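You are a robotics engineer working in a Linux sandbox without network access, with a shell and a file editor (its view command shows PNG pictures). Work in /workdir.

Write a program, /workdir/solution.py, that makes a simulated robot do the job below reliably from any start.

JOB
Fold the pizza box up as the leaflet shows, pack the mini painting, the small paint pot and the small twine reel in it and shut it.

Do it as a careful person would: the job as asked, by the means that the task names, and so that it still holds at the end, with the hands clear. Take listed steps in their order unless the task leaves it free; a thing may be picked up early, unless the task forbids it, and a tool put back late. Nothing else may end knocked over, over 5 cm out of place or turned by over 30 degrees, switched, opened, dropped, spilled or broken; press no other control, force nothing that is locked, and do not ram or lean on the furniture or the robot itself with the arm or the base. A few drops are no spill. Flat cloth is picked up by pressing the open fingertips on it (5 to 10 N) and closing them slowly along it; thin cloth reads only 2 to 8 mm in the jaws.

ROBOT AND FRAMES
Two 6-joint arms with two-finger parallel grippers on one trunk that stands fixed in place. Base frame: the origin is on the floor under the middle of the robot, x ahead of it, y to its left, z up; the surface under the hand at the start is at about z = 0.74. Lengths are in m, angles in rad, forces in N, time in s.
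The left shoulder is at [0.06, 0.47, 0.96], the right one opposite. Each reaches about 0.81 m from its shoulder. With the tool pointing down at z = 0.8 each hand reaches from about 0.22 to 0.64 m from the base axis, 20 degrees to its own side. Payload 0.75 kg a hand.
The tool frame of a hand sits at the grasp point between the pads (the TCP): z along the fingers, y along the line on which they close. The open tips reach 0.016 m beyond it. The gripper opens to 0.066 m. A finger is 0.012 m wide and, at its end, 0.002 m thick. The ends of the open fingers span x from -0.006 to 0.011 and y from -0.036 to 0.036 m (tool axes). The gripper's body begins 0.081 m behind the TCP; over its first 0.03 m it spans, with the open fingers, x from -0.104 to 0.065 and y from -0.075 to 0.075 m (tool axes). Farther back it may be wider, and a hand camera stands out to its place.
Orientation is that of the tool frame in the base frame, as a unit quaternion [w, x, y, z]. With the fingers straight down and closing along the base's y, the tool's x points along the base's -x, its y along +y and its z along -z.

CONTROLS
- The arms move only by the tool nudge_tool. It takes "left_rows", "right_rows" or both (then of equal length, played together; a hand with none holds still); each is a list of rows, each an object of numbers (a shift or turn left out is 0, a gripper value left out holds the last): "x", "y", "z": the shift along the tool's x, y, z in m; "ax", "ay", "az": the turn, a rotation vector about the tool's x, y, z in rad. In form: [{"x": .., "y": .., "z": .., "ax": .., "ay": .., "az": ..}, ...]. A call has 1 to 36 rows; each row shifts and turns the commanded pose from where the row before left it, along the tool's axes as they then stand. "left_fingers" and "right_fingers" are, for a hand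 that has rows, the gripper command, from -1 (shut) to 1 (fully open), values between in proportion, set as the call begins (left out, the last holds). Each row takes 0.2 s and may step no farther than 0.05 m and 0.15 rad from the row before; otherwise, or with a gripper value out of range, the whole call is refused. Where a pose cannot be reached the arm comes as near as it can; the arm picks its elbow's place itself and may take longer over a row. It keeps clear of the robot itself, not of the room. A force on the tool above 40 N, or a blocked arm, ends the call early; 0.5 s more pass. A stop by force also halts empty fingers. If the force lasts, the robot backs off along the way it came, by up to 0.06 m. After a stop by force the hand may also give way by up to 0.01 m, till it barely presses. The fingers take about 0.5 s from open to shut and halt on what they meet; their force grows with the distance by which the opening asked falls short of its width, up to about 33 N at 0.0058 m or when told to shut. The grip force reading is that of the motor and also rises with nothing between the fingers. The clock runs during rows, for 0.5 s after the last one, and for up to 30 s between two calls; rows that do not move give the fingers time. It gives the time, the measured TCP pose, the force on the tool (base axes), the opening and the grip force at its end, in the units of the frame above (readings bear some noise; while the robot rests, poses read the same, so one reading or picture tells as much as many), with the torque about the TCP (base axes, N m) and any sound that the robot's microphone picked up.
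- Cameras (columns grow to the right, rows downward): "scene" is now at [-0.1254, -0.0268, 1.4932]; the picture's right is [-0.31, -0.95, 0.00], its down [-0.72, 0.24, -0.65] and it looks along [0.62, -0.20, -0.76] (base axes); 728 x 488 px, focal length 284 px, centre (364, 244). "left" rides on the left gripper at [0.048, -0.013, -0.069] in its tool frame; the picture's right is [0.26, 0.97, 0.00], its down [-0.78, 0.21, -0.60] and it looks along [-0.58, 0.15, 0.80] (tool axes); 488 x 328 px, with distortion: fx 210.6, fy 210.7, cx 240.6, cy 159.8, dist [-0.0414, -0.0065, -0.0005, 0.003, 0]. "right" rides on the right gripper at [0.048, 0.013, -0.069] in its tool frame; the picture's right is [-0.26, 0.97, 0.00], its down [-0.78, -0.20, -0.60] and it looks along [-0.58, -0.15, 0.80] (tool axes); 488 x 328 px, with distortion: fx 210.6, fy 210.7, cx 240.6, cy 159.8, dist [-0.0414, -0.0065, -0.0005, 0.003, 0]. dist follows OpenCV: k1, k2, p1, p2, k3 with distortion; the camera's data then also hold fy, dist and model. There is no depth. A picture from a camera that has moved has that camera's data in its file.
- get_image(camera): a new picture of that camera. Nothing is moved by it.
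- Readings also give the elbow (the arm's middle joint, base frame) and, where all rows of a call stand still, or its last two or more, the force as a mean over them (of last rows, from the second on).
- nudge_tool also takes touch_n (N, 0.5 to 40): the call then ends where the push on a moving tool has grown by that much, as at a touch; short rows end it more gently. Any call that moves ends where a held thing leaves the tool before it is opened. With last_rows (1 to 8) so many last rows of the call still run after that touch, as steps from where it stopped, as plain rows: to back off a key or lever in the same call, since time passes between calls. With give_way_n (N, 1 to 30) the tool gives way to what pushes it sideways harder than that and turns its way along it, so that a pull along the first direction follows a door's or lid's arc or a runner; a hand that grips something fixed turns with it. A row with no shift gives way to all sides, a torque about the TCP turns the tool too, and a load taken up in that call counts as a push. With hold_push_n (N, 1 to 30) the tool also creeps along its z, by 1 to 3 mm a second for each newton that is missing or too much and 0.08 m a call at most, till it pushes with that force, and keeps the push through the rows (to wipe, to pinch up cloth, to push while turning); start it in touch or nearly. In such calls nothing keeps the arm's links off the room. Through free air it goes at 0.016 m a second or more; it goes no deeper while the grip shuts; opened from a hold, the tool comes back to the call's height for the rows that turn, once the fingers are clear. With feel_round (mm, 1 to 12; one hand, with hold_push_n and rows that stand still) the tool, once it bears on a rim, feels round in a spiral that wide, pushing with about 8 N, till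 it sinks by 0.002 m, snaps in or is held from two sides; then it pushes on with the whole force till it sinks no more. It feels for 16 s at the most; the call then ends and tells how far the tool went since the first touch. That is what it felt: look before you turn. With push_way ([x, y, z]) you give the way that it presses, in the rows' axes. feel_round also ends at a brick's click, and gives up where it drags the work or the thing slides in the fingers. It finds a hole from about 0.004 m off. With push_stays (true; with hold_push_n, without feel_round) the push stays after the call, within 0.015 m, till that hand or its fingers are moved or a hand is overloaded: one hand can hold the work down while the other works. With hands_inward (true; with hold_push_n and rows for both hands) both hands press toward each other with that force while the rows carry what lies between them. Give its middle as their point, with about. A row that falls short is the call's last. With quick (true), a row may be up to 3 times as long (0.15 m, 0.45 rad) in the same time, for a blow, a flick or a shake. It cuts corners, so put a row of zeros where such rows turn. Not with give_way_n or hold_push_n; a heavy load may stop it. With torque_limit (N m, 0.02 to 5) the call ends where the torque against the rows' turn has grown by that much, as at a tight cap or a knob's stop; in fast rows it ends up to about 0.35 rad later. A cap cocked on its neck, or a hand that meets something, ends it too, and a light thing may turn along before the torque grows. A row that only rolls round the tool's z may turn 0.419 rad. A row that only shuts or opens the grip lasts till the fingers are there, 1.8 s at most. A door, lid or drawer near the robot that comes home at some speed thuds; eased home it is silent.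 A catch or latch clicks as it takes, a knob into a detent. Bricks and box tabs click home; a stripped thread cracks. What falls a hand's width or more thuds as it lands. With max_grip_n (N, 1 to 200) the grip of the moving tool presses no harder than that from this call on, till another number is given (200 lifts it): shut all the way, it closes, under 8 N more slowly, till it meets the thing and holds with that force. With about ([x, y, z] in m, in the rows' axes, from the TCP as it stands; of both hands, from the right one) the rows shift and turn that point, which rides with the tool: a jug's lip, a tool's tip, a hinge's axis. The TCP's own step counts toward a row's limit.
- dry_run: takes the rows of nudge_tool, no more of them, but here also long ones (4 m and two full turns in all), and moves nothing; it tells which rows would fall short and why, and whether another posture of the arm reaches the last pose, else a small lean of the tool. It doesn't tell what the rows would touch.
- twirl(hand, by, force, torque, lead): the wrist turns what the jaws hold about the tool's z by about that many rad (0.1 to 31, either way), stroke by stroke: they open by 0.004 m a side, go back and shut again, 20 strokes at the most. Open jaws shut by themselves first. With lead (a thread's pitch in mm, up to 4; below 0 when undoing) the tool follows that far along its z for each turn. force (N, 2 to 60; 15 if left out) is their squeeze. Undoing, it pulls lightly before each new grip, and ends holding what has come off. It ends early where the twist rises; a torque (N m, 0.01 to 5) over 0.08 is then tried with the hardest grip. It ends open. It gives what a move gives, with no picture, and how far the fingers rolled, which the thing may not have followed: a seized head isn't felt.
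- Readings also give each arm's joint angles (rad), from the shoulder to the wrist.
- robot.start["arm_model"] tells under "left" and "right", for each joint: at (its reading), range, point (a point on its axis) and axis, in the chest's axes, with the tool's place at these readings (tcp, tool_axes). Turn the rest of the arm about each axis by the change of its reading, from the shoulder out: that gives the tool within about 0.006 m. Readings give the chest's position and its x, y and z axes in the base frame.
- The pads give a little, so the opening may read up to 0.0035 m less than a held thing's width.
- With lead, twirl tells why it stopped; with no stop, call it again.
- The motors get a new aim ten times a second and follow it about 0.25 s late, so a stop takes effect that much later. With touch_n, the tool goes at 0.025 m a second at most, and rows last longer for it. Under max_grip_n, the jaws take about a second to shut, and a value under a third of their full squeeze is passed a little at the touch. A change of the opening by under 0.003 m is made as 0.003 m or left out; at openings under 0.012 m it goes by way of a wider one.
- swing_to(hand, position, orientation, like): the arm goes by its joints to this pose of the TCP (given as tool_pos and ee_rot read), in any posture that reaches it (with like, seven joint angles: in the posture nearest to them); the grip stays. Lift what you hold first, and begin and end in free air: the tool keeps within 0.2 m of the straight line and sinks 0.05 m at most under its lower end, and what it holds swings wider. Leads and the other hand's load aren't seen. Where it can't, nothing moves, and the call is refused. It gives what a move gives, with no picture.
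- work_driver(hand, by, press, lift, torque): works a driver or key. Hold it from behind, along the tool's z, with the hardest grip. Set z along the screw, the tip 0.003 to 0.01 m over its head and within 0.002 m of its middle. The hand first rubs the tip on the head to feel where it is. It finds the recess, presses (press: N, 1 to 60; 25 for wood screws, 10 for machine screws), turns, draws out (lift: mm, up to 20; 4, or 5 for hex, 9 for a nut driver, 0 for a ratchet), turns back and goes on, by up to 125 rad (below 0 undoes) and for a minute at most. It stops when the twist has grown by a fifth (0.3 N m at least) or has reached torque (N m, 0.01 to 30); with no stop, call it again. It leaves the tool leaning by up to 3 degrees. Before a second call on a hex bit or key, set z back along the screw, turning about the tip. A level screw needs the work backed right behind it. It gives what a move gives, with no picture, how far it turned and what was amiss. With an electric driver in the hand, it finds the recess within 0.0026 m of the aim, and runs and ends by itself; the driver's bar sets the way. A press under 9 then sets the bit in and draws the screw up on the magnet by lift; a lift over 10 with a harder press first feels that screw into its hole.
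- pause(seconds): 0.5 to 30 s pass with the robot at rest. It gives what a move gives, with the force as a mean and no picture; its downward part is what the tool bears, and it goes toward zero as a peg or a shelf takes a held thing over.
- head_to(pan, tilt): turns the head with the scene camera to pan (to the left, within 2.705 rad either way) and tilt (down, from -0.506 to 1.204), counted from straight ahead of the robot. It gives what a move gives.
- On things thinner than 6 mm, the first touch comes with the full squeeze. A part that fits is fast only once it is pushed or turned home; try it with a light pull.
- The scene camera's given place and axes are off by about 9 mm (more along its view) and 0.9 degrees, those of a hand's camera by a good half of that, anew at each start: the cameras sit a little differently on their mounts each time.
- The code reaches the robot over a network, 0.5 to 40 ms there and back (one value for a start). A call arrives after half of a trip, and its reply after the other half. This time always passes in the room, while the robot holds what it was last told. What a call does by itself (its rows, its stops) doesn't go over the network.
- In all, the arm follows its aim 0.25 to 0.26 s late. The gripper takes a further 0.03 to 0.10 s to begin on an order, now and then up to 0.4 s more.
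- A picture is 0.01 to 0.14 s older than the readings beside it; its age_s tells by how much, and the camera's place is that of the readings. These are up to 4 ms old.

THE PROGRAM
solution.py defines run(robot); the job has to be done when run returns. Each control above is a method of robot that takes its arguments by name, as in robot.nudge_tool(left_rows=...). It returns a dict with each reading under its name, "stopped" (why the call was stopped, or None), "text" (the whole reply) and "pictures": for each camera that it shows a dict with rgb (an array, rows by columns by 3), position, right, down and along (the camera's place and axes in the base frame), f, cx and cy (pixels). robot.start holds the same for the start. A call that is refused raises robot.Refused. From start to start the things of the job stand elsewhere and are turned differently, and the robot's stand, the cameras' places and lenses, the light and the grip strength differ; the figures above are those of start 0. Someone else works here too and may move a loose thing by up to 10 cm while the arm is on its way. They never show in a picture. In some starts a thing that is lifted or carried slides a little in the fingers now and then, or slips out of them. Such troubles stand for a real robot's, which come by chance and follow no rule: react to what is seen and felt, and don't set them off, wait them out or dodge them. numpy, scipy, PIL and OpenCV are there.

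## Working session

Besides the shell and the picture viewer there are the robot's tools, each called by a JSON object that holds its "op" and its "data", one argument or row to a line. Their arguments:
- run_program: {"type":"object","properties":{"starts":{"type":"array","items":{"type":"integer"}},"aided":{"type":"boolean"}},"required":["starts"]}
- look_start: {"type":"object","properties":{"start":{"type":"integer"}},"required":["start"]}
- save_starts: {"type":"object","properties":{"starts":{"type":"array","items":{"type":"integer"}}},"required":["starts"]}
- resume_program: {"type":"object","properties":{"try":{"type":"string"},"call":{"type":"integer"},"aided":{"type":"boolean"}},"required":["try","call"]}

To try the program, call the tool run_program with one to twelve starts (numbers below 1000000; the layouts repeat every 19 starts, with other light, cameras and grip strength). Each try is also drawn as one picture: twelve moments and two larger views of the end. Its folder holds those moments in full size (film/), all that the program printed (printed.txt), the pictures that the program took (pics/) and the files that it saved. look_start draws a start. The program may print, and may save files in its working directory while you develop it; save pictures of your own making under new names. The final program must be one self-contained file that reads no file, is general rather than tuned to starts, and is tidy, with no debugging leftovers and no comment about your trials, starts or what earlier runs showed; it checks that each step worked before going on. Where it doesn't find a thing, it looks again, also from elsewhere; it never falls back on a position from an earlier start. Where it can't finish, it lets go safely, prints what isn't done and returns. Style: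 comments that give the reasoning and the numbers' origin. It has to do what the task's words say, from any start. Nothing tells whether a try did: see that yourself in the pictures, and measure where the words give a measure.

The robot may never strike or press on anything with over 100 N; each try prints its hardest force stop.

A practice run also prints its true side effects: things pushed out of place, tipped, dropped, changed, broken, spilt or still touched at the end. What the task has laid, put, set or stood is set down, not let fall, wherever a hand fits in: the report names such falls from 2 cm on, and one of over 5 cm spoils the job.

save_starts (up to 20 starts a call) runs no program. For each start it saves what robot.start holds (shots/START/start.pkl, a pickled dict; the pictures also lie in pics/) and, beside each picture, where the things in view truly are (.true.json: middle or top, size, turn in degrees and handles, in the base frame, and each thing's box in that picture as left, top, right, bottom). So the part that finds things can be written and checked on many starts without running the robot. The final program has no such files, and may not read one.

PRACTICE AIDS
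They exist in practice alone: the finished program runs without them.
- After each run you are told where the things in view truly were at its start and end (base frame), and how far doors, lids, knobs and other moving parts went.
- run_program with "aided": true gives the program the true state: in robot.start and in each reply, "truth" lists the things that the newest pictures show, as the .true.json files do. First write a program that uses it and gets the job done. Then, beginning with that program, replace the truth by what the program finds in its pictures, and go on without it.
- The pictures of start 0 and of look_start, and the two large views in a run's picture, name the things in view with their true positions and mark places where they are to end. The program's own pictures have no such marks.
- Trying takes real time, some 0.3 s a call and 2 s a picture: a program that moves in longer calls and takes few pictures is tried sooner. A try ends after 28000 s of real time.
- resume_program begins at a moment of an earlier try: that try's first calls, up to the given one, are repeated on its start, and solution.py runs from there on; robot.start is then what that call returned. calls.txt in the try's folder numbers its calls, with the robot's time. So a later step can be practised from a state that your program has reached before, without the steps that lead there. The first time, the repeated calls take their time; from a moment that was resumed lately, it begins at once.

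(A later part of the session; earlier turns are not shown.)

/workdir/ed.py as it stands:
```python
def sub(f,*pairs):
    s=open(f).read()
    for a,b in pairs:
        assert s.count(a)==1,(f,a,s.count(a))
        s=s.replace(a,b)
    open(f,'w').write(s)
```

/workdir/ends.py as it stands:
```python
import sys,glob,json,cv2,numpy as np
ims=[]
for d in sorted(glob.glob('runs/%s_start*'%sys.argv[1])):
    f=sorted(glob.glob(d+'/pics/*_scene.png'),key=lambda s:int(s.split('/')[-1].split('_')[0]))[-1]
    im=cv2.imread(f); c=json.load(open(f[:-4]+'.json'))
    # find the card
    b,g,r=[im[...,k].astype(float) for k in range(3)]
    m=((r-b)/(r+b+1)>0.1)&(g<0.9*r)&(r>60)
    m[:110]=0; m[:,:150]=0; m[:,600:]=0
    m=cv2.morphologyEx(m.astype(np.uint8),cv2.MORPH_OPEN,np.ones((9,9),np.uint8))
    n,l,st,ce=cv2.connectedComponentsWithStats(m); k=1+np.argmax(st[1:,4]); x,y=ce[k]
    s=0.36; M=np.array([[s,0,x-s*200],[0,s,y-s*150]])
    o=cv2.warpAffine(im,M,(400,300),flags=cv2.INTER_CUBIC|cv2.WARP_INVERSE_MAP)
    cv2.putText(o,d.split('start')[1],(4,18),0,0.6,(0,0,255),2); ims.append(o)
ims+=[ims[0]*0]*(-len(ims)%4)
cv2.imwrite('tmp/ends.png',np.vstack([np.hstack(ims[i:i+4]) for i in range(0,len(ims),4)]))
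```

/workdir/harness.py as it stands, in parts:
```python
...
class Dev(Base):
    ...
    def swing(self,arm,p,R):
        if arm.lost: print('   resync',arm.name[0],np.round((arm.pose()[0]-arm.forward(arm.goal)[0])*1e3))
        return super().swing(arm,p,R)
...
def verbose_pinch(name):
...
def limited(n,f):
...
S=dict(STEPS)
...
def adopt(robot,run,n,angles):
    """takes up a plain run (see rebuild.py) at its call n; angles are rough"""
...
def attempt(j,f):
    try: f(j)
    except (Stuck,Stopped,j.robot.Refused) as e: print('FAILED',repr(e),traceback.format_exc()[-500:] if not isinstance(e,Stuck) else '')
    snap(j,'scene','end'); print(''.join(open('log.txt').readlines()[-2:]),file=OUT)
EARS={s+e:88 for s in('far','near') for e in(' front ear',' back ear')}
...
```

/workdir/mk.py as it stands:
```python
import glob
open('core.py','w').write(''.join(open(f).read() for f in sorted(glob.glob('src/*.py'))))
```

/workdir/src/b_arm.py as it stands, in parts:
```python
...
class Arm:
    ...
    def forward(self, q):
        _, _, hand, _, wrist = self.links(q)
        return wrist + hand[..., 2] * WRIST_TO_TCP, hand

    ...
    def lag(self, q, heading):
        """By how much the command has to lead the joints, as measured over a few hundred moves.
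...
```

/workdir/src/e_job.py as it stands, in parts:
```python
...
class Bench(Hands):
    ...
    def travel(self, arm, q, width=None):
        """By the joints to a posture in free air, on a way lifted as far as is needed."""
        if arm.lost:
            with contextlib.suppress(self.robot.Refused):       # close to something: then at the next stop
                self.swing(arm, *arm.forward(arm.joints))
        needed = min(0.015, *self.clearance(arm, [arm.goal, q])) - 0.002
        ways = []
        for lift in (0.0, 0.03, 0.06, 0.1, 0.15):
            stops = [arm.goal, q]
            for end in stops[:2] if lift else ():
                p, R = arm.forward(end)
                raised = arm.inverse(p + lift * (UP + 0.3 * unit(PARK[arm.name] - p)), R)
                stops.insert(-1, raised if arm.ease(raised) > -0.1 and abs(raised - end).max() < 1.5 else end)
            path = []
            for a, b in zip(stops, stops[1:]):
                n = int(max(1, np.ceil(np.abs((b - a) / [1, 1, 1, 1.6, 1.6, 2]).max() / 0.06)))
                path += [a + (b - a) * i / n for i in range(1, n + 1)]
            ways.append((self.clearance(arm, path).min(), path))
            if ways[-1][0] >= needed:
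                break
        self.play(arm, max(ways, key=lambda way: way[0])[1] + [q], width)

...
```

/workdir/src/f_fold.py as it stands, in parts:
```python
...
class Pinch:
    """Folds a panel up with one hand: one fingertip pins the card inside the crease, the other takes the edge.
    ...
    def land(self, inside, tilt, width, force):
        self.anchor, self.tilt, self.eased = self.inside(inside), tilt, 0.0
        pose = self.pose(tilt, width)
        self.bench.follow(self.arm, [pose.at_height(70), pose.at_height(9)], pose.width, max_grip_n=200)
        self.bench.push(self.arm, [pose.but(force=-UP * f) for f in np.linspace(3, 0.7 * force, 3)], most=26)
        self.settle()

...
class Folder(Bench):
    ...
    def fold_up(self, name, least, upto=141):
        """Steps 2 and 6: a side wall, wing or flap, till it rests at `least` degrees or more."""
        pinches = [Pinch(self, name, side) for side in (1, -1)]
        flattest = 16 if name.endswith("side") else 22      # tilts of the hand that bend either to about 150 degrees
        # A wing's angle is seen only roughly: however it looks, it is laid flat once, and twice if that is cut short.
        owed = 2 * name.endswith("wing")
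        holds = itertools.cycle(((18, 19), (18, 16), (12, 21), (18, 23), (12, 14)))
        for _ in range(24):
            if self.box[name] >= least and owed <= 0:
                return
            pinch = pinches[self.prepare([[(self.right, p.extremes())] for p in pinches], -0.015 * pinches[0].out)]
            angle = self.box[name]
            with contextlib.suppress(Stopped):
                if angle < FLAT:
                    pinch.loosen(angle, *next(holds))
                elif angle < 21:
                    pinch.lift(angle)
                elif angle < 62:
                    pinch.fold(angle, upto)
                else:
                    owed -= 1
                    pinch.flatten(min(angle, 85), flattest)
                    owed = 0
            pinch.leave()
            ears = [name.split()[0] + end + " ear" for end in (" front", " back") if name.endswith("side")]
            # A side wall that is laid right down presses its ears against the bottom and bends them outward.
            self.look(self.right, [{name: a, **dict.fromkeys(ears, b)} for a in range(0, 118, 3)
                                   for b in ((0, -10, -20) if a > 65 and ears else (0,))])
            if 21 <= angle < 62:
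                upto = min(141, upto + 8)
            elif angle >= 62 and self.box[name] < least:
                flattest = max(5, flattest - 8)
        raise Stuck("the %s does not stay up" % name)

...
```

```bash
cd /workdir && cat src/g_pack.py; grep -n "lost" src/*.py
```

```text
# ---------------------------------------------------------------- packing

def edge_directions(rgb):
    """Twice the direction across the edge at each pixel, as a complex number.

    Its length is 1 on a clear edge, and a half where the brightness changes by 2 % a pixel."""
    level = cv2.GaussianBlur(np.log(rgb + 0.05), (0, 0), 0.8)
    slope = np.nan_to_num(np.gradient(level, axis=0) + 1j * np.gradient(level, axis=1))
    return (slope ** 2).mean(-1) / ((np.abs(slope) ** 2).mean(-1) + 0.02 ** 2)


class Thing:
    """Something to pack. Seen from above it is a rectangle of `half` its length and width, or a disc of `radius`.

    looks(rgb) gives where its colour shows, and a measure that is higher on it than round it by 1 or
    more; with `sides` that goes for its side faces too. spot is its place in the box (mm)."""

    def __init__(self, name, height, spot, looks, sides=True, half=(0.0, 0.0), radius=0.0):
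        self.name, self.height, self.spot, self.looks, self.sides = name, height, spot, looks, sides
        self.half, self.radius = np.array(half), radius
        self.across = 2 * (half[1] + radius)
        if radius:
            self.normals = circle(1.0)
            self.outline = self.normals * radius
        else:
            self.normals = np.repeat([[1, 0], [0, 1], [-1, 0], [0, -1]], 8, axis=0)
            along = np.tile(np.linspace(-0.8, 0.8, 8), 4)[:, None]
            self.outline = (self.normals + along * self.normals[:, ::-1]) * half
        self.place = None       # x, y and turn
        self.fallen = False

    def find(self, shot, camera, near, reach):
        """Slides its outline over a top view within `reach` m of `near`. Tells whether it was found."""
        cell, top = 0.002 if shot.name == "scene" else 0.001, TABLE + CARD + self.height
        n, pad = int(reach / cell), int(0.1 / cell)
        steps = np.arange(-n - pad, n + pad + 1) * cell
        rgb = level_view(shot.rgb, camera, near[0] + steps, near[1] + steps, top)
        (coloured, view), edges = self.looks(rgb), edge_directions(rgb)
        foot = camera.on_level(camera.project(np.r_[near[:2], TABLE + CARD]), top)[0, :2] - near[:2]
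        foot = np.clip(foot, -0.035, 0.035) * self.sides
        turns = np.radians([0] if self.radius else range(0, 180, 4))
        scores = np.zeros((len(turns), 2 * n + 1, 2 * n + 1), np.float32)

        def slid(image, point):
            i, j = np.round(point / cell).astype(int) + pad
            return image[i:, j:][:2 * n + 1, :2 * n + 1]

        # A sheen can take a thing's colour away, but not its edges: both count.
        for score, turn in zip(scores, rot_z(turns)[:, :2, :2]):
            for point, normal in zip(self.outline @ turn.T, self.normals @ turn.T):
                inner, outer = (slid(view, point + foot * (normal @ foot > 0) + k * cell * normal) for k in (-2, 2))
                along = (slid(edges, point) * complex(*normal).conjugate() ** 2).real
                score += (0.3 * np.nan_to_num(np.clip(inner - outer, -1, 1)) + 0.7 * along) / len(self.outline)
        scores *= cv2.blur(coloured.astype(np.float32), (int(0.036 / cell),) * 2)[pad:-pad, pad:-pad] > 0.03
        if scores.max() < 0.5:      # the things score 0.6 and more, what else is on the table about 0.3
            return False
        # The best fit is a plateau some cells wide: take its middle.
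        best = np.argwhere(scores > scores.max() - 0.05)
        best = best[np.abs(best - np.unravel_index(scores.argmax(), scores.shape))[:, 1:].max(1) < 6]
        turn = np.angle(np.exp(2j * turns[best[:, 0]]).sum()) / 2
        self.place = np.r_[near[:2] + (best[:, 1:].mean(0) - n) * cell, turn]
        return True

    def room_at(self, points):
        aside = np.linalg.norm(np.maximum(np.abs(local(points, self.place)) - self.half, 0), axis=-1) - self.radius
        return np.maximum(aside, points[..., 2] - TABLE - CARD - self.height)

    def lies_in(self, box):
        """Whether it is in the box with room for the wings at its sides and the flap at its front."""
        u, v = local(self.outline @ rot_z(self.place[2])[:2, :2].T + self.place[:2], box.place).T / MM
        return np.abs(u).max() < 76 and -86 < v.min() and v.max() < 72


def dark_blue(rgb):
    """Half of the painting is blue; the rest is as grey as the tray, but less than half as light."""
    tint = tint_of(rgb)
    return tint < -0.16, np.clip(8 * (0.45 - rgb[..., 0]), 0, 1.3) * (tint < 0.03) + np.clip(-5 * tint, -0.7, 1.3)


def white(rgb):
    """The pot's top is whiter than whatever it stands on, if only by a tenth on the table."""
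    return (rgb[..., 2] > 0.8) & (tint_of(rgb) < CARD_TINT), 14 * np.maximum(rgb[..., 2], 0.55)


def orange(rgb):
    redder = tint_of(rgb[..., [0, 2, 1]])       # than green: the reel 0.35, card 0.06
    return redder > 0.2, np.clip(8 * redder, 0, 2.4)


def things_to_pack():
    """The spots leave room for the fingers between the things, and for wings and flap round them."""
    return [Thing("mini painting", 0.017, (-30, -38), dark_blue, half=(0.035, 0.025)),
            Thing("small paint pot", 0.021, (39, -27), white, sides=False, radius=0.0225),
            Thing("small twine reel", 0.020, (10, 43), orange, radius=0.022)]


GRIP = TIP - [0, 0, 0.006]      # the point between the pads that is brought to a thing's middle
GRIP_HEIGHT = 14                # mm over the table: the fingertips then clear the tray's floor by 4 mm
LEANS = np.radians(np.arange(0, 41, 8))


def holding(turn, lean):
    """A tool whose fingers point down and `lean` toward `turn`, closing on a level line."""
    return rot_z(turn) @ rot_y(-lean) @ DOWN


class Job(Folder):
    """Adds the packing, by the left hand, to the folding."""

    def __init__(self, robot):
        super().__init__(robot)
        self.things = things_to_pack()

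    def locate(self, thing):
        """Finds a thing with the scene camera, and failing that with the hand's from round where it was."""
        near = self.room.tray if thing.place is None else thing.place
        for reach in (0.15, 0.4):
            if thing.find(*self.from_above(), near, reach):
                return
            for arm in self.arms.values():
                self.park(arm)
        arm = self.left
        for middle, step in itertools.product((near, self.box.place), np.r_[[[0, 0]], circle(0.07)[::8]]):
            at = np.r_[middle[:2] + step, TABLE + 0.15]
            R = holding(np.arctan2(*(at - arm.shoulder)[1::-1]), 0.5)
            q = arm.inverse(at, R)
            if arm.ease(q) > 0 and self.clearance(arm, [q])[0] > 0.02:
                self.travel(arm, q, OPEN)
                if self.find_from_hand(thing, at, 0.12):
                    return
        raise Stuck("the %s is not found" % thing.name)

    def find_from_hand(self, thing, near, reach):
        shot = self.shot("left")
        return thing.find(shot, self.left.camera(shot.joints + self.left.offsets), near, reach)

    def room_to_hold(self, thing, place, turns):
        """The room that the hand has when it holds a thing at a place, for each of the turns and LEANS."""
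        arm, R = self.left, holding(turns[:, None], LEANS)
        p = np.r_[place[:2], TABLE + GRIP_HEIGHT * MM] - R @ GRIP
        q = arm.inverse(p, R)
        hull = arm.hull(q, OPEN)
        uv, z = local(hull, self.box.place), hull[..., 2] - TABLE
        inside = np.abs(local(place, self.box.place)).max() < 0.09
        walls = np.maximum(0.088 - np.abs(uv).max(-1) if inside else np.abs(uv).max(-1) - 0.098, z - 0.052)
        lid = 0.8 * (uv[..., 1] + 0.1 + 0.7 * z)        # it rises behind the box at some 50 degrees
        rooms = [walls, lid, self.room.room_at(hull, tray=False)]
        rooms += [other.room_at(hull) for other in self.things if other is not thing]
        ease = np.minimum(arm.ease(q), arm.ease(arm.inverse(p + UP * (HOVER - GRIP_HEIGHT) * MM, R)))
        return np.minimum(np.min(rooms, axis=(0, -1)), ease * EASE_AS_LENGTH)

    def plan_holds(self, thing):
        """The hand's orientation for taking a thing and its Pose for setting it down.

        Where it can, the hand leans the same for both, so that the thing comes down level."""
        ways = np.radians(np.arange(0, 360, 15 if thing.radius else 180))
        spot = self.box.origin + self.box.R @ np.r_[thing.spot, 0] * MM
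        take = self.room_to_hold(thing, thing.place, thing.place[2] + ways)
        put = self.room_to_hold(thing, spot, self.box.place[2] + np.pi / 2 + ways)
        a, b = take.max(0)[:, None], put.max(0)[None]
        merit = np.minimum(np.minimum(a, b), 0.015) + 0.02 * (a + b) - 0.03 * np.abs(LEANS[:, None] - LEANS)
        i, j = np.unravel_index(merit.argmax(), merit.shape)
        return (holding(thing.place[2] + ways[take[:, i].argmax()], LEANS[i]),
                Pose((*thing.spot, GRIP_HEIGHT - 1), holding(np.pi / 2 + ways[put[:, j].argmax()], LEANS[j]), GRIP))

    def holds(self, thing):
        return abs(self.left.width - thing.across) < 0.007

    def take(self, thing, R):
        """Looks from just over the thing, since it may have been moved, and lifts it if it is still there."""
        arm = self.left

        def over(z, back=0.0):
            """Drawn `back` along the fingers, the hand has the thing in its camera's view."""
            return np.r_[thing.place[:2], TABLE + z * MM] - R @ (GRIP + [0, 0, back / -R[2, 2]]), R

        turn = thing.place[2]
        self.travel(arm, arm.reach(*over(HOVER)), OPEN)
        for z, back in ((GRIP_HEIGHT + 15, 0.05), (GRIP_HEIGHT + 10, 0.025)):
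            self.move(arm, [over(z, back)] * 2)
            if not self.find_from_hand(thing, thing.place, 0.025) or abs(wrap(2 * (thing.place[2] - turn))) > 0.5:
                return
        self.move(arm, [over(GRIP_HEIGHT, 0.025)] + [over(GRIP_HEIGHT)] * 2, step=0.007)
        self.grip(arm, 0.0, max_grip_n=16)
        self.grip(arm, 0.0)
        if self.holds(thing):
            self.carrying, thing.fallen = True, True    # till it has been set down
            self.move(arm, [over(HOVER)])

    def set_down(self, thing, pose):
        arm = self.left
        self.approach(arm, pose, None)
        self.follow(arm, [pose.at_height(pose.at[2] + 8)], step=0.008)
        # It may have slid in the fingers: go on a little, with a light push.
        self.push(arm, [pose.but(force=-UP * 1.5)] + [pose.but(pose.at - 3 * UP, -UP * 3)] * 2)
        thing.fallen = not self.holds(thing)
        thing.place = np.r_[(self.box.origin + self.box.R @ pose.at * MM)[:2], 0]

    def let_go(self, thing):
        """Opens a little and lifts the hand; a thing that is still in the air is lowered first."""
        arm = self.left
        self.carrying = False
        if thing.fallen and self.holds(thing):
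            p, R = arm.pose()
            with contextlib.suppress(Stopped):
                self.move(arm, [(np.r_[p[:2], TABLE + GRIP_HEIGHT * MM + (R @ -GRIP)[2]], R)], step=0.005, touch_n=15)
        if thing.fallen:
            thing.place = np.r_[arm.pose()[0][:2], 0]
        width = min(OPEN, max(arm.width, thing.across) + 0.014)
        with contextlib.suppress(Stopped):
            self.grip(arm, width, max_grip_n=200)
        self.withdraw(arm, width)

    def pack(self):
        """Puts the things in, in the order named, till one look shows all of them in the box."""
        spots = [Pose((*thing.spot, GRIP_HEIGHT), holding(np.radians(-75), LEANS[2 + (thing.spot[1] < 0)]), GRIP)
                 for thing in self.things]
        for _ in range(16):
            for arm in self.arms.values():
                self.park(arm)
            self.look()
            for thing in self.things:
                self.locate(thing)
            left_over = [thing for thing in self.things if thing.fallen or not thing.lies_in(self.box)]
            if not left_over:
                return
            if self.make_room([[(self.left, spots)]]):
                continue
            thing = left_over[0]
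            R, pose = self.plan_holds(thing)
            try:
                with contextlib.suppress(Stopped):
                    self.take(thing, R)
                for _ in range(3):      # a stop on the way does no harm as long as it is still in the jaws
                    if self.carrying and thing.fallen and self.holds(thing):
                        with contextlib.suppress(Stopped):
                            self.set_down(thing, pose)
            finally:
                self.let_go(thing)
        raise Stuck("the %s is not in the box" % left_over[0].name)

    def steps(self):
        """The leaflet's steps, with the packing before its last."""
        return [("finding the blank", self.survey),
                # A side wall that leans out lifts its ears, and these then stand in the way of the roll.
                ("the far side wall", lambda: self.fold_up("far side", 83)),
                ("the near side wall", lambda: self.fold_up("near side", 83)),
                ("the near back ear", lambda: self.fold_ear("near", "back")),
                ("the far back ear", lambda: self.fold_ear("far", "back")),
                ("the far front ear", lambda: self.fold_ear("far", "front")),
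                ("the near front ear", lambda: self.fold_ear("near", "front")),
                ("the front wall", self.raise_front),
                ("the inner wall", self.roll_front),
                # The wings have to stand upright to go in. The flap has to stay well short of that, to hold the lid.
                ("the far wing", lambda: self.fold_up("far wing", 85)),
                ("the near wing", lambda: self.fold_up("near wing", 85)),
                ("the flap", lambda: self.fold_up("flap", 44, 125)),
                ("the back wall", self.raise_back),
                ("the packing", self.pack),
                ("shutting the lid", self.shut_lid)]

    def stand_clear(self):
        self.pinned = None
        for arm in self.arms.values():
            with contextlib.suppress(Stuck, Stopped, self.robot.Refused):
                if arm.pose()[0][2] < TABLE + HOVER * MM:
                    self.withdraw(arm, max(arm.width, 0.04))
                if self.room:
                    self.park(arm)

    def work(self, steps):
        """Does the steps in their order, each with three tries. Returns the names of those not done."""
        for k, (name, step) in enumerate(steps):
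            for attempt in range(3):
                try:
                    if attempt and self.scene_error is not None:
                        self.look()
                    step()
                    print("Done after %.0f s: %s" % (self.time, name))
                    break
                except (Stuck, Stopped, self.robot.Refused) as trouble:
                    print("Trouble with %s: %s" % (name, trouble))
                    self.stand_clear()
            else:
                return [name for name, _ in steps[k:]]
        self.stand_clear()
        return []


def run(robot):
    job = Job(robot)
    undone = job.work(job.steps())
    print("Not done: " + ", ".join(undone) if undone else "The box is folded, packed and shut.")
src/b_arm.py:56:        self.lost = False               # after a stop the command is known only roughly
src/b_arm.py:222:        arm.aim, arm.goal, arm.lost = q, arm.joints + arm.offsets, False
src/b_arm.py:248:            arm.lost |= "out of reach" in reply["text"]
src/b_arm.py:252:                    each.heading, each.lost = np.zeros(6), True
src/e_job.py:199:        if arm.lost:
```

```bash
cd /workdir && python3 - <<'E'
from ed import sub
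sub('src/e_job.py',('''                self.swing(arm, *arm.forward(arm.joints))
''','''                self.swing(arm, *arm.forward(arm.joints + arm.lag(arm.joints, 0)))
'''),('''            self.pinned = None
        for _ in range(3):
            p, R = arm.forward(arm.goal)
''','''            self.pinned = None
        arm.lost = True     # rows are relative, so their errors add up; a few mm would take most of a push away
        for _ in range(3):
            p, R = arm.forward(arm.goal)
'''))
sub('src/b_arm.py',('''# after a stop the command is known only roughly''','''# whether the command has to be set anew by an absolute move'''))
sub('src/f_fold.py',('''        for _ in range(24):
            if self.box[name] >= least''','''        stalled = False
        for _ in range(24):
            if self.box[name] >= least'''),('''                elif angle < 21:
''','''                elif angle < (45 if stalled else 21):
'''),('''            if 21 <= angle < 62:
''','''            # On a low panel the edge may stick to the pad, so that closing the jaws only pushes the card through.
            stalled = not stalled and self.box[name] < angle + 8
            if 21 <= angle < 62:
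'''))
E
python3 mk.py && cat > solution.py <<'E'
import sys; sys.path.insert(0,'/workdir')
from harness import *
def run(robot):
    j=adopt(robot,'129_start570',631,{'far side':89,'near side':89,**EARS,'front':90,'top':81,'inner':98,'far wing':36})
    verbose_pinch('far wing')
    fold=Pinch.fold
    def once(p,a,u): Pinch.fold=fold; p.land(28,0,66,17)
    Pinch.fold=once
    attempt(j,limited(4,S['fw']))
E
```

```text
(no output)
```

{"op": "resume_program", "data": {
  "try": "129_start570",
  "call": 631,
  "aided": true
}}

```text
start 570: the program ran to its end; ended at 982 s after 88 calls; force stops 0; side effects: none; picture: runs/132_start570/film.png
truly, at the start (base frame, m): pizza box middle [0.372, -0.217, 0.741], turned -175.0 degrees; mini painting middle [0.451, 0.087, 0.752], turned -99.0 degrees; pizza box inside top [0.372, -0.219, 0.743], turned -175.0 degrees; small paint pot middle [0.362, 0.102, 0.754], turned -99.0 degrees; small twine reel middle [0.285, 0.115, 0.754], turned -99.0 degrees; kit tray middle [0.372, 0.1, 0.745], turned -99.0 degrees; pizza box inner wall middle [0.356, -0.043, 0.741], turned to 0.0 degrees (shut 90.0, open 0.0); pizza box wall top middle [0.359, -0.07, 0.741], turned to -0.0 degrees (shut 90.0, open 0.0); pizza box right side middle [0.257, -0.228, 0.741], turned to 0.0 degrees (shut 90.0, open 0.0); pizza box right front ear middle [0.246, -0.106, 0.741], turned to -0.0 degrees (shut 90.0, open 0.0); pizza box front wall middle [0.361, -0.097, 0.741], turned to -0.0 degrees (shut 90.0, open 0.0); pizza box right back ear middle [0.269, -0.348, 0.741], turned to 0.0 degrees (shut 90.0, open 0.0); pizza box back wall middle [0.384, -0.338, 0.741], turned to -0.0 degrees (shut 90.0, open 0.0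); pizza box left front ear middle [0.476, -0.085, 0.741], turned to -0.0 degrees (shut 90.0, open 0.0); pizza box left side middle [0.487, -0.207, 0.741], turned to 0.0 degrees (shut 90.0, open 0.0); pizza box left back ear middle [0.498, -0.326, 0.741], turned to 0.0 degrees (shut 90.0, open 0.0)
truly, at the end (base frame, m): pizza box middle [0.389, -0.093, 0.742], turned 152.0 degrees; mini painting middle [0.451, 0.087, 0.752], turned -99.0 degrees; pizza box inside top [0.388, -0.094, 0.743], turned 152.0 degrees; small paint pot middle [0.362, 0.102, 0.754], turned -99.0 degrees; small twine reel middle [0.285, 0.115, 0.754], turned -99.0 degrees; pizza box left lid wing middle [0.351, -0.345, 0.76], turned to 91.0 degrees (shut 90.0, open 0.0); pizza box lid middle [0.276, -0.301, 0.741], turned to 0.0 degrees (shut 90.0, open 0.0); pizza box lid flap middle [0.223, -0.398, 0.742], turned to 0.4 degrees (shut 90.0, open 0.0); pizza box left back ear middle [0.402, -0.205, 0.766], turned to 91.9 degrees (shut 90.0, open 0.0); pizza box back wall middle [0.331, -0.199, 0.742], turned to -0.0 degrees (shut 90.0, open 0.0); pizza box right lid wing middle [0.181, -0.253, 0.742], turned to 0.8 degrees (shut 90.0, open 0.0); pizza box right back ear middle [0.287, -0.143, 0.766], turned to 92.1 degrees (shut 90.0, open 0.0); pizza box left side middle [0.469, -0.137, 0.766], turned to 89.0 degrees (shut 90.0, open 0.0); pizza box right side middle [0.308, -0.049, 0.766], turned to 88.9 degrees (shut 90.0, open 0.0); box leaflet middle [0.646, -0.192, 0.873], turned -96.0 degrees; pizza box left front ear middle [0.488, -0.041, 0.766], turned to 89.6 degrees (shut 90.0, open 0.0)
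truly, parts that move: pizza box inner wall turns from 90 (shut) to 0 (open) degrees: 0 at the start, 0 to 94.7 on the way, 94.7 at the end; pizza box wall top turns from 90 (shut) to 0 (open) degrees: -0 at the start, -0 to 84.4 on the way, 84.4 at the end; pizza box right side turns from 90 (shut) to 0 (open) degrees: 0 at the start, 0 to 88.9 on the way, 88.9 at the end; pizza box right front ear turns from 90 (shut) to 0 (open) degrees: -0 at the start, -0 to -0 on the way, -0 at the end; pizza box front wall turns from 90 (shut) to 0 (open) degrees: -0 at the start, -0 to 89.4 on the way, 89.4 at the end; pizza box right back ear turns from 90 (shut) to 0 (open) degrees: 0 at the start, 0 to 92.1 on the way, 92.1 at the end; pizza box back wall turns from 90 (shut) to 0 (open) degrees: -0 at the start, -0.2 to -0 on the way, -0 at the end; pizza box left front ear turns from 90 (shut) to 0 (open) degrees: -0 at the start, -0 to 89.6 on the way, 89.6 at the end
[718] look r fW=91 | at [392. -96. -29.] err [-0.5  0.5 -0.6] play 1 share 0.95 0.7s
[719] end fS=89 nS=89 fFE=90 fBE=92 nBE=92 F=89 T=84 I=95 fW=91 [389. -93. -28.]
```

```bash
cd /workdir && cat runs/132_start570/log.txt | cut -c1-200 | grep -v "g12 in"
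```

```text
adopted {'far side': 89.0, 'near side': 88.9, 'far back ear': 92.0, 'near back ear': 92.1, 'front': 89.4, 'top': 84.4, 'inner': 94.7, 'back': -0.2, 'lid': 0.1, 'far wing': 41.9}
[635] look -  | at [ 399. -101.  -28.] err [0. 0. 0.] play 0 share 0.97 0.3s
[636] adopted fS=89 nS=89 fBE=92 nBE=92 F=89 T=84 I=95 fW=42 [396. -98. -28.]
   resync r [0. 0. 0.]
[640] look r  | at [ 399. -101.  -29.] err [-0.   0.1 -0.1] play 1 share 0.92 0.3s
[641] prepared fold_up: 0 rooms [ 13.5 -88. ] box 11.5 0.4s
[650] look r fW=40 | at [ 399. -101.  -28.] err [-0.2  0.1 -0. ] play 1 share 0.95 0.7s
   resync r [-1.  1. -0.]
[652] prepared fold_up: 0 rooms [ 13.4 -88. ] box 11.6 0.0s
  [656] t-1.0 op 40 g9 in [  68.4 -249.4    2.5] out [ 110.5 -249.3    1.5] w 42.1 F [ 2.  2. 19.] sq 4 | 50 [0.396, -0.098]
  [658] t16.0 op 29 g9 in [  68.7 -249.3    3.2] out [  97.2 -249.4   11. ] w 29.5 F [ 4.  4. 15.] sq 0 | 85 [0.396, -0.098]
  [660] t32.0 op 24 g9 in [  68.9 -248.9    3.5] out [  88.6 -249.1   14.9] w 22.7 F [ 4. -4. 27.] sq 0 | 108 [0.396, -0.098]
  [662] t48.0 op 18 g9 in [  68.8 -248.8    3.8] out [  81.  -248.9   16. ] w 17.3 F [ 8. -6. 32.] sq 0 | 126 [0.396, -0.098]
[681] look r fW=73 | at [396. -99. -28.] err [-0.3  0.7  0.1] play 1 share 0.93 0.7s
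   resync r [-1. -0. -0.]
[683] prepared fold_up: 0 rooms [ 11.6 -88.2] box 10.7 0.0s
  [697] t36.0 op 20 g200 in [  47.3 -249.9    3.8] out [  62.1 -250.    14. ] w 18.0 F [11. -1. 29.] sq 0 | 156 [0.394, -0.097]
  [699] t29.0 op 20 g200 in [  45.5 -249.8    3.9] out [  61.4 -249.7   12.4] w 18.0 F [ 8. -3. 20.] sq 0 | 159 [0.392, -0.096]
  [701] t22.0 op 20 g200 in [  44.3 -249.8    3.3] out [  61.4 -249.6   10.1] w 18.4 F [ 6. -2. 14.] sq 0 | 162 [0.392, -0.095]
[718] look r fW=91 | at [392. -96. -29.] err [-0.5  0.5 -0.6] play 1 share 0.95 0.7s
[719] end fS=89 nS=89 fFE=90 fBE=92 nBE=92 F=89 T=84 I=95 fW=91 [389. -93. -28.]
```

```bash
cd /workdir && python3 - <<'E'
from ed import sub
sub('src/f_fold.py',('''                elif angle < (45 if stalled else 21):
''','''                elif angle < 21 or stalled and angle < min(45, least - 10):
'''))
sub('ends.py',("n,l,st,ce=cv2.connectedComponentsWithStats(m); k=1+np.argmax(st[1:,4]); x,y=ce[k]","n,l,st,ce=cv2.connectedComponentsWithStats(m); x,y=ce[1+np.argmax(st[1:,4])] if n>1 else (364,300)"))
E
python3 mk.py && cp core.py solution.py && cp core.py old/core_133.py && python3 ends.py 129
```

```text
(no output)
```

View /workdir/tmp/ends.png

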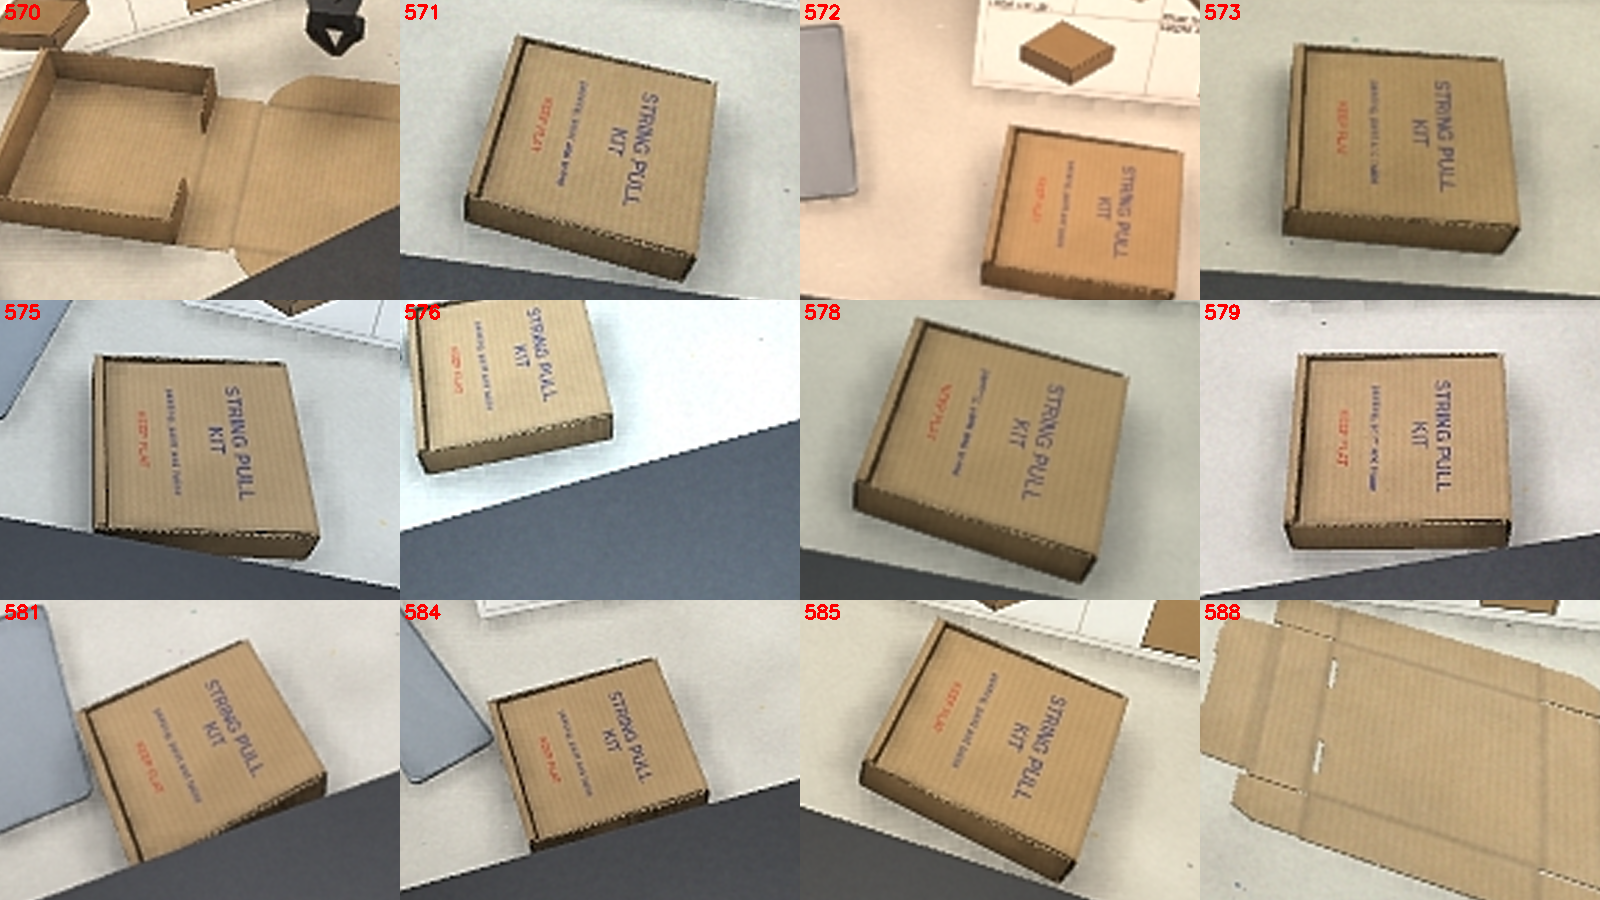

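{"op": "run_program", "data": {
  "starts": [588,760,761,764,766,767,770,772,773,774,776,778]
}}

```text
start 588: the program ran to its end; ended at 1312 s after 914 calls; force stops 2, the hardest at 40 N; side effects: none; picture: runs/133_start588/film.png
truly, at the start (base frame, m): pizza box middle [0.5, -0.242, 0.741], turned 178.0 degrees; mini painting middle [0.53, 0.095, 0.752], turned -110.0 degrees; pizza box inside top [0.5, -0.243, 0.743], turned 178.0 degrees; small paint pot middle [0.445, 0.126, 0.754], turned -110.0 degrees; small twine reel middle [0.372, 0.152, 0.754], turned -110.0 degrees; kit tray middle [0.454, 0.122, 0.745], turned -110.0 degrees; pizza box right side middle [0.384, -0.237, 0.741], turned to 0.0 degrees (shut 90.0, open 0.0); pizza box right front ear middle [0.39, -0.115, 0.741], turned to -0.0 degrees (shut 90.0, open 0.0); pizza box right back ear middle [0.38, -0.357, 0.741], turned to 0.0 degrees (shut 90.0, open 0.0); pizza box inner wall middle [0.507, -0.067, 0.741], turned to 0.0 degrees (shut 90.0, open 0.0); pizza box wall top middle [0.506, -0.094, 0.741], turned to -0.0 degrees (shut 90.0, open 0.0); pizza box front wall middle [0.505, -0.121, 0.741], turned to -0.0 degrees (shut 90.0, open 0.0); pizza box back wall middle [0.495, -0.362, 0.741], turned to -0.0 degrees (shut 90.0, open 0.0); pizza box right lid wing middle [0.384, -0.477, 0.741], turned to 0.0 degrees (shut 90.0, open 0.0); pizza box left side middle [0.616, -0.246, 0.741], turned to 0.0 degrees (shut 90.0, open 0.0); pizza box lid middle [0.49, -0.478, 0.741], turned to 0.0 degrees (shut 90.0, open 0.0)
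truly, at the end (base frame, m): pizza box middle [0.345, -0.153, 0.741], turned -178.0 degrees; mini painting middle [0.314, -0.188, 0.751], turned -179.0 degrees; pizza box inside top [0.345, -0.155, 0.743], turned -178.0 degrees; small paint pot middle [0.38, -0.176, 0.753], turned -2.0 degrees; small twine reel middle [0.353, -0.106, 0.753], turned 148.0 degrees; pizza box right back ear middle [0.284, -0.249, 0.766], turned to 89.4 degrees (shut 90.0, open 0.0); pizza box back wall middle [0.349, -0.251, 0.766], turned to 87.5 degrees (shut 90.0, open 0.0); pizza box left back ear middle [0.413, -0.243, 0.766], turned to 89.6 degrees (shut 90.0, open 0.0)
truly, parts that move: pizza box right side turns from 90 (shut) to 0 (open) degrees: 0 at the start, 0 to 156.9 on the way, 89.7 at the end; pizza box right front ear turns from 90 (shut) to 0 (open) degrees: -0 at the start, -56.5 to 165.8 on the way, 89.6 at the end; pizza box right back ear turns from 90 (shut) to 0 (open) degrees: 0 at the start, -56.8 to 172 on the way, 89.4 at the end; pizza box inner wall turns from 90 (shut) to 0 (open) degrees: 0 at the start, -0.1 to 109.2 on the way, 96.7 at the end; pizza box wall top turns from 90 (shut) to 0 (open) degrees: -0 at the start, -0.2 to 97.3 on the way, 82.6 at the end; pizza box front wall turns from 90 (shut) to 0 (open) degrees: -0 at the start, -1 to 91 on the way, 89.5 at the end; pizza box back wall turns from 90 (shut) to 0 (open) degrees: -0 at the start, -0.4 to 90.6 on the way, 87.5 at the end; pizza box right lid wing turns from 90 (shut) to 0 (open) degrees: 0 at the start, 0 to 158.5 on the way, 91.2 at the end
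Done after 78 s: finding the blank
Done after 240 s: the far side wall
Done after 357 s: the near side wall
Done after 418 s: the near back ear
Done after 484 s: the far back ear
Done after 545 s: the far front ear
Done after 604 s: the near front ear
Done after 632 s: the front wall
Done after 700 s: the inner wall
Done after 819 s: the far wing
Done after 959 s: the near wing
Done after 1024 s: the flap
Done after 1112 s: the back wall
Done after 1224 s: the packing
Done after 1312 s: shutting the lid
The box is folded, packed and shut.

start 760: the program ran to its end; ended at 1342 s after 928 calls; force stops 3, the hardest at 40 N; side effects: none; picture: runs/133_start760/film.png
truly, at the start (base frame, m): pizza box middle [0.372, -0.217, 0.741], turned -175.0 degrees; mini painting middle [0.451, 0.087, 0.752], turned -99.0 degrees; pizza box inside top [0.372, -0.219, 0.743], turned -175.0 degrees; small paint pot middle [0.362, 0.102, 0.754], turned -99.0 degrees; small twine reel middle [0.285, 0.115, 0.754], turned -99.0 degrees; kit tray middle [0.372, 0.1, 0.745], turned -99.0 degrees; pizza box back wall middle [0.384, -0.338, 0.741], turned to -0.0 degrees (shut 90.0, open 0.0); pizza box left back ear middle [0.498, -0.326, 0.741], turned to 0.0 degrees (shut 90.0, open 0.0); pizza box left side middle [0.487, -0.207, 0.741], turned to 0.0 degrees (shut 90.0, open 0.0); pizza box inner wall middle [0.356, -0.043, 0.741], turned to 0.0 degrees (shut 90.0, open 0.0); pizza box right back ear middle [0.269, -0.348, 0.741], turned to 0.0 degrees (shut 90.0, open 0.0); pizza box lid middle [0.394, -0.453, 0.741], turned to 0.0 degrees (shut 90.0, open 0.0); pizza box wall top middle [0.359, -0.07, 0.741], turned to -0.0 degrees (shut 90.0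, open 0.0); box leaflet middle [0.646, -0.192, 0.873], turned -96.0 degrees; pizza box right side middle [0.257, -0.228, 0.741], turned to 0.0 degrees (shut 90.0, open 0.0); pizza box left lid wing middle [0.5, -0.446, 0.741], turned to 0.0 degrees (shut 90.0, open 0.0)
truly, at the end (base frame, m): pizza box middle [0.301, -0.189, 0.741], turned 175.0 degrees; mini painting middle [0.266, -0.221, 0.751], turned 176.0 degrees; pizza box inside top [0.301, -0.191, 0.743], turned 175.0 degrees; small paint pot middle [0.333, -0.218, 0.753], turned 15.0 degrees; small twine reel middle [0.314, -0.144, 0.753], turned 75.0 degrees; pizza box back wall middle [0.293, -0.286, 0.766], turned to 88.5 degrees (shut 90.0, open 0.0); pizza box left back ear middle [0.357, -0.287, 0.766], turned to 90.9 degrees (shut 90.0, open 0.0); pizza box right back ear middle [0.228, -0.277, 0.766], turned to 90.9 degrees (shut 90.0, open 0.0); yellow t-shirt middle [0.515, 0.355, 0.762], its own corners (two of the hem, then the upper outer ends) [[0.566, 0.378, 0.743], [0.511, 0.349, 0.742], [0.483, 0.417, 0.741], [0.559, 0.24, 0.741]], the middle of its top edge [0.47, 0.32, 0.742], 22% lying open; pizza box lid middle [0.3, -0.196, 0.786], turned to 93.5 degrees (shut 90.0, open 0.0); pizza box left lid wing middle [0.387, -0.2, 0.767], turned to 91.1 degrees (shut 90.0, open 0.0)
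truly, parts that move: pizza box back wall turns from 90 (shut) to 0 (open) degrees: -0 at the start, -0.4 to 90.6 on the way, 88.5 at the end; pizza box left back ear turns from 90 (shut) to 0 (open) degrees: 0 at the start, -23 to 172 on the way, 90.9 at the end; pizza box left side turns from 90 (shut) to 0 (open) degrees: 0 at the start, 0 to 146.3 on the way, 89.5 at the end; pizza box inner wall turns from 90 (shut) to 0 (open) degrees: 0 at the start, -0.1 to 108.5 on the way, 94.3 at the end; pizza box right back ear turns from 90 (shut) to 0 (open) degrees: 0 at the start, -39.2 to 172 on the way, 90.9 at the end; pizza box lid turns from 90 (shut) to 0 (open) degrees: 0 at the start, -1.1 to 93.6 on the way, 93.5 at the end; pizza box wall top turns from 90 (shut) to 0 (open) degrees: -0 at the start, -0.2 to 97.4 on the way, 84.8 at the end; pizza box right side turns from 90 (shut) to 0 (open) degrees: 0 at the start, 0 to 151 on the way, 89.5 at the end
Done after 74 s: finding the blank
Done after 194 s: the far side wall
Done after 339 s: the near side wall
Done after 394 s: the near back ear
Done after 462 s: the far back ear
Done after 501 s: the far front ear
Done after 560 s: the near front ear
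Done after 615 s: the front wall
Done after 690 s: the inner wall
Done after 834 s: the far wing
Done after 965 s: the near wing
Done after 1029 s: the flap
Done after 1116 s: the back wall
Done after 1253 s: the packing
Done after 1342 s: shutting the lid
The box is folded, packed and shut.

start 761: the program ran to its end; ended at 1344 s after 953 calls; force stops 5, the hardest at 40 N; side effects: none; picture: runs/133_start761/film.png
truly, at the start (base frame, m): pizza box middle [0.348, -0.054, 0.741], turned 145.0 degrees; mini painting middle [0.514, 0.237, 0.752], turned -102.0 degrees; pizza box inside top [0.347, -0.056, 0.743], turned 145.0 degrees; small paint pot middle [0.426, 0.255, 0.754], turned -102.0 degrees; small twine reel middle [0.35, 0.271, 0.754], turned -102.0 degrees; pizza box right side middle [0.254, 0.013, 0.741], turned to 0.0 degrees (shut 90.0, open 0.0); pizza box right back ear middle [0.185, -0.086, 0.741], turned to 0.0 degrees (shut 90.0, open 0.0); pizza box back wall middle [0.279, -0.153, 0.741], turned to -0.0 degrees (shut 90.0, open 0.0); pizza box right front ear middle [0.325, 0.113, 0.741], turned to -0.0 degrees (shut 90.0, open 0.0); pizza box front wall middle [0.418, 0.044, 0.741], turned to -0.0 degrees (shut 90.0, open 0.0); pizza box wall top middle [0.434, 0.067, 0.741], turned to -0.0 degrees (shut 90.0, open 0.0); pizza box left side middle [0.443, -0.121, 0.741], turned to 0.0 degrees (shut 90.0, open 0.0); pizza box inner wall middle [0.45, 0.089, 0.741], turned to 0.0 degrees (shut 90.0, open 0.0); pizza box left back ear middle [0.373, -0.219, 0.741], turned to 0.0 degrees (shut 90.0, open 0.0); pizza box right lid wing middle [0.124, -0.189, 0.741], turned to 0.0 degrees (shut 90.0, open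 0.0); pizza box lid middle [0.212, -0.247, 0.741], turned to -0.0 degrees (shut 90.0, open 0.0)
truly, at the end (base frame, m): pizza box middle [0.332, -0.061, 0.741], turned 170.0 degrees; mini painting middle [0.294, -0.09, 0.751], turned 169.0 degrees; pizza box inside top [0.331, -0.063, 0.743], turned 170.0 degrees; small paint pot middle [0.365, -0.092, 0.753], turned 10.0 degrees; small twine reel middle [0.349, -0.018, 0.753], turned 24.0 degrees; yellow t-shirt middle [0.515, 0.505, 0.762], its own corners (two of the hem, then the upper outer ends) [[0.565, 0.529, 0.743], [0.511, 0.5, 0.742], [0.482, 0.567, 0.741], [0.559, 0.39, 0.741]], the middle of its top edge [0.469, 0.47, 0.742], 22% lying open; kit tray middle [0.436, 0.253, 0.745], turned -102.0 degrees
truly, parts that move: pizza box right side turns from 90 (shut) to 0 (open) degrees: 0 at the start, 0 to 146.8 on the way, 89.5 at the end; pizza box right back ear turns from 90 (shut) to 0 (open) degrees: 0 at the start, -28 to 172 on the way, 89.6 at the end; pizza box back wall turns from 90 (shut) to 0 (open) degrees: -0 at the start, -0.3 to 90.6 on the way, 88.9 at the end; pizza box right front ear turns from 90 (shut) to 0 (open) degrees: -0 at the start, -28 to 166.5 on the way, 89.6 at the end; pizza box front wall turns from 90 (shut) to 0 (open) degrees: -0 at the start, -0.9 to 91.6 on the way, 89.5 at the end; pizza box wall top turns from 90 (shut) to 0 (open) degrees: -0 at the start, -0.2 to 97.7 on the way, 81.9 at the end; pizza box left side turns from 90 (shut) to 0 (open) degrees: 0 at the start, 0 to 153.6 on the way, 90.1 at the end; pizza box inner wall turns from 90 (shut) to 0 (open) degrees: 0 at the start, -0.1 to 109.2 on the way, 97.1 at the end
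Done after 86 s: finding the blank
Done after 214 s: the far side wall
Done after 431 s: the near side wall
Done after 490 s: the near back ear
Done after 526 s: the far back ear
Done after 589 s: the far front ear
Done after 654 s: the near front ear
Done after 683 s: the front wall
Done after 745 s: the inner wall
Done after 862 s: the far wing
Done after 996 s: the near wing
Done after 1070 s: the flap
Done after 1172 s: the back wall
Done after 1281 s: the packing
Done after 1344 s: shutting the lid
The box is folded, packed and shut.

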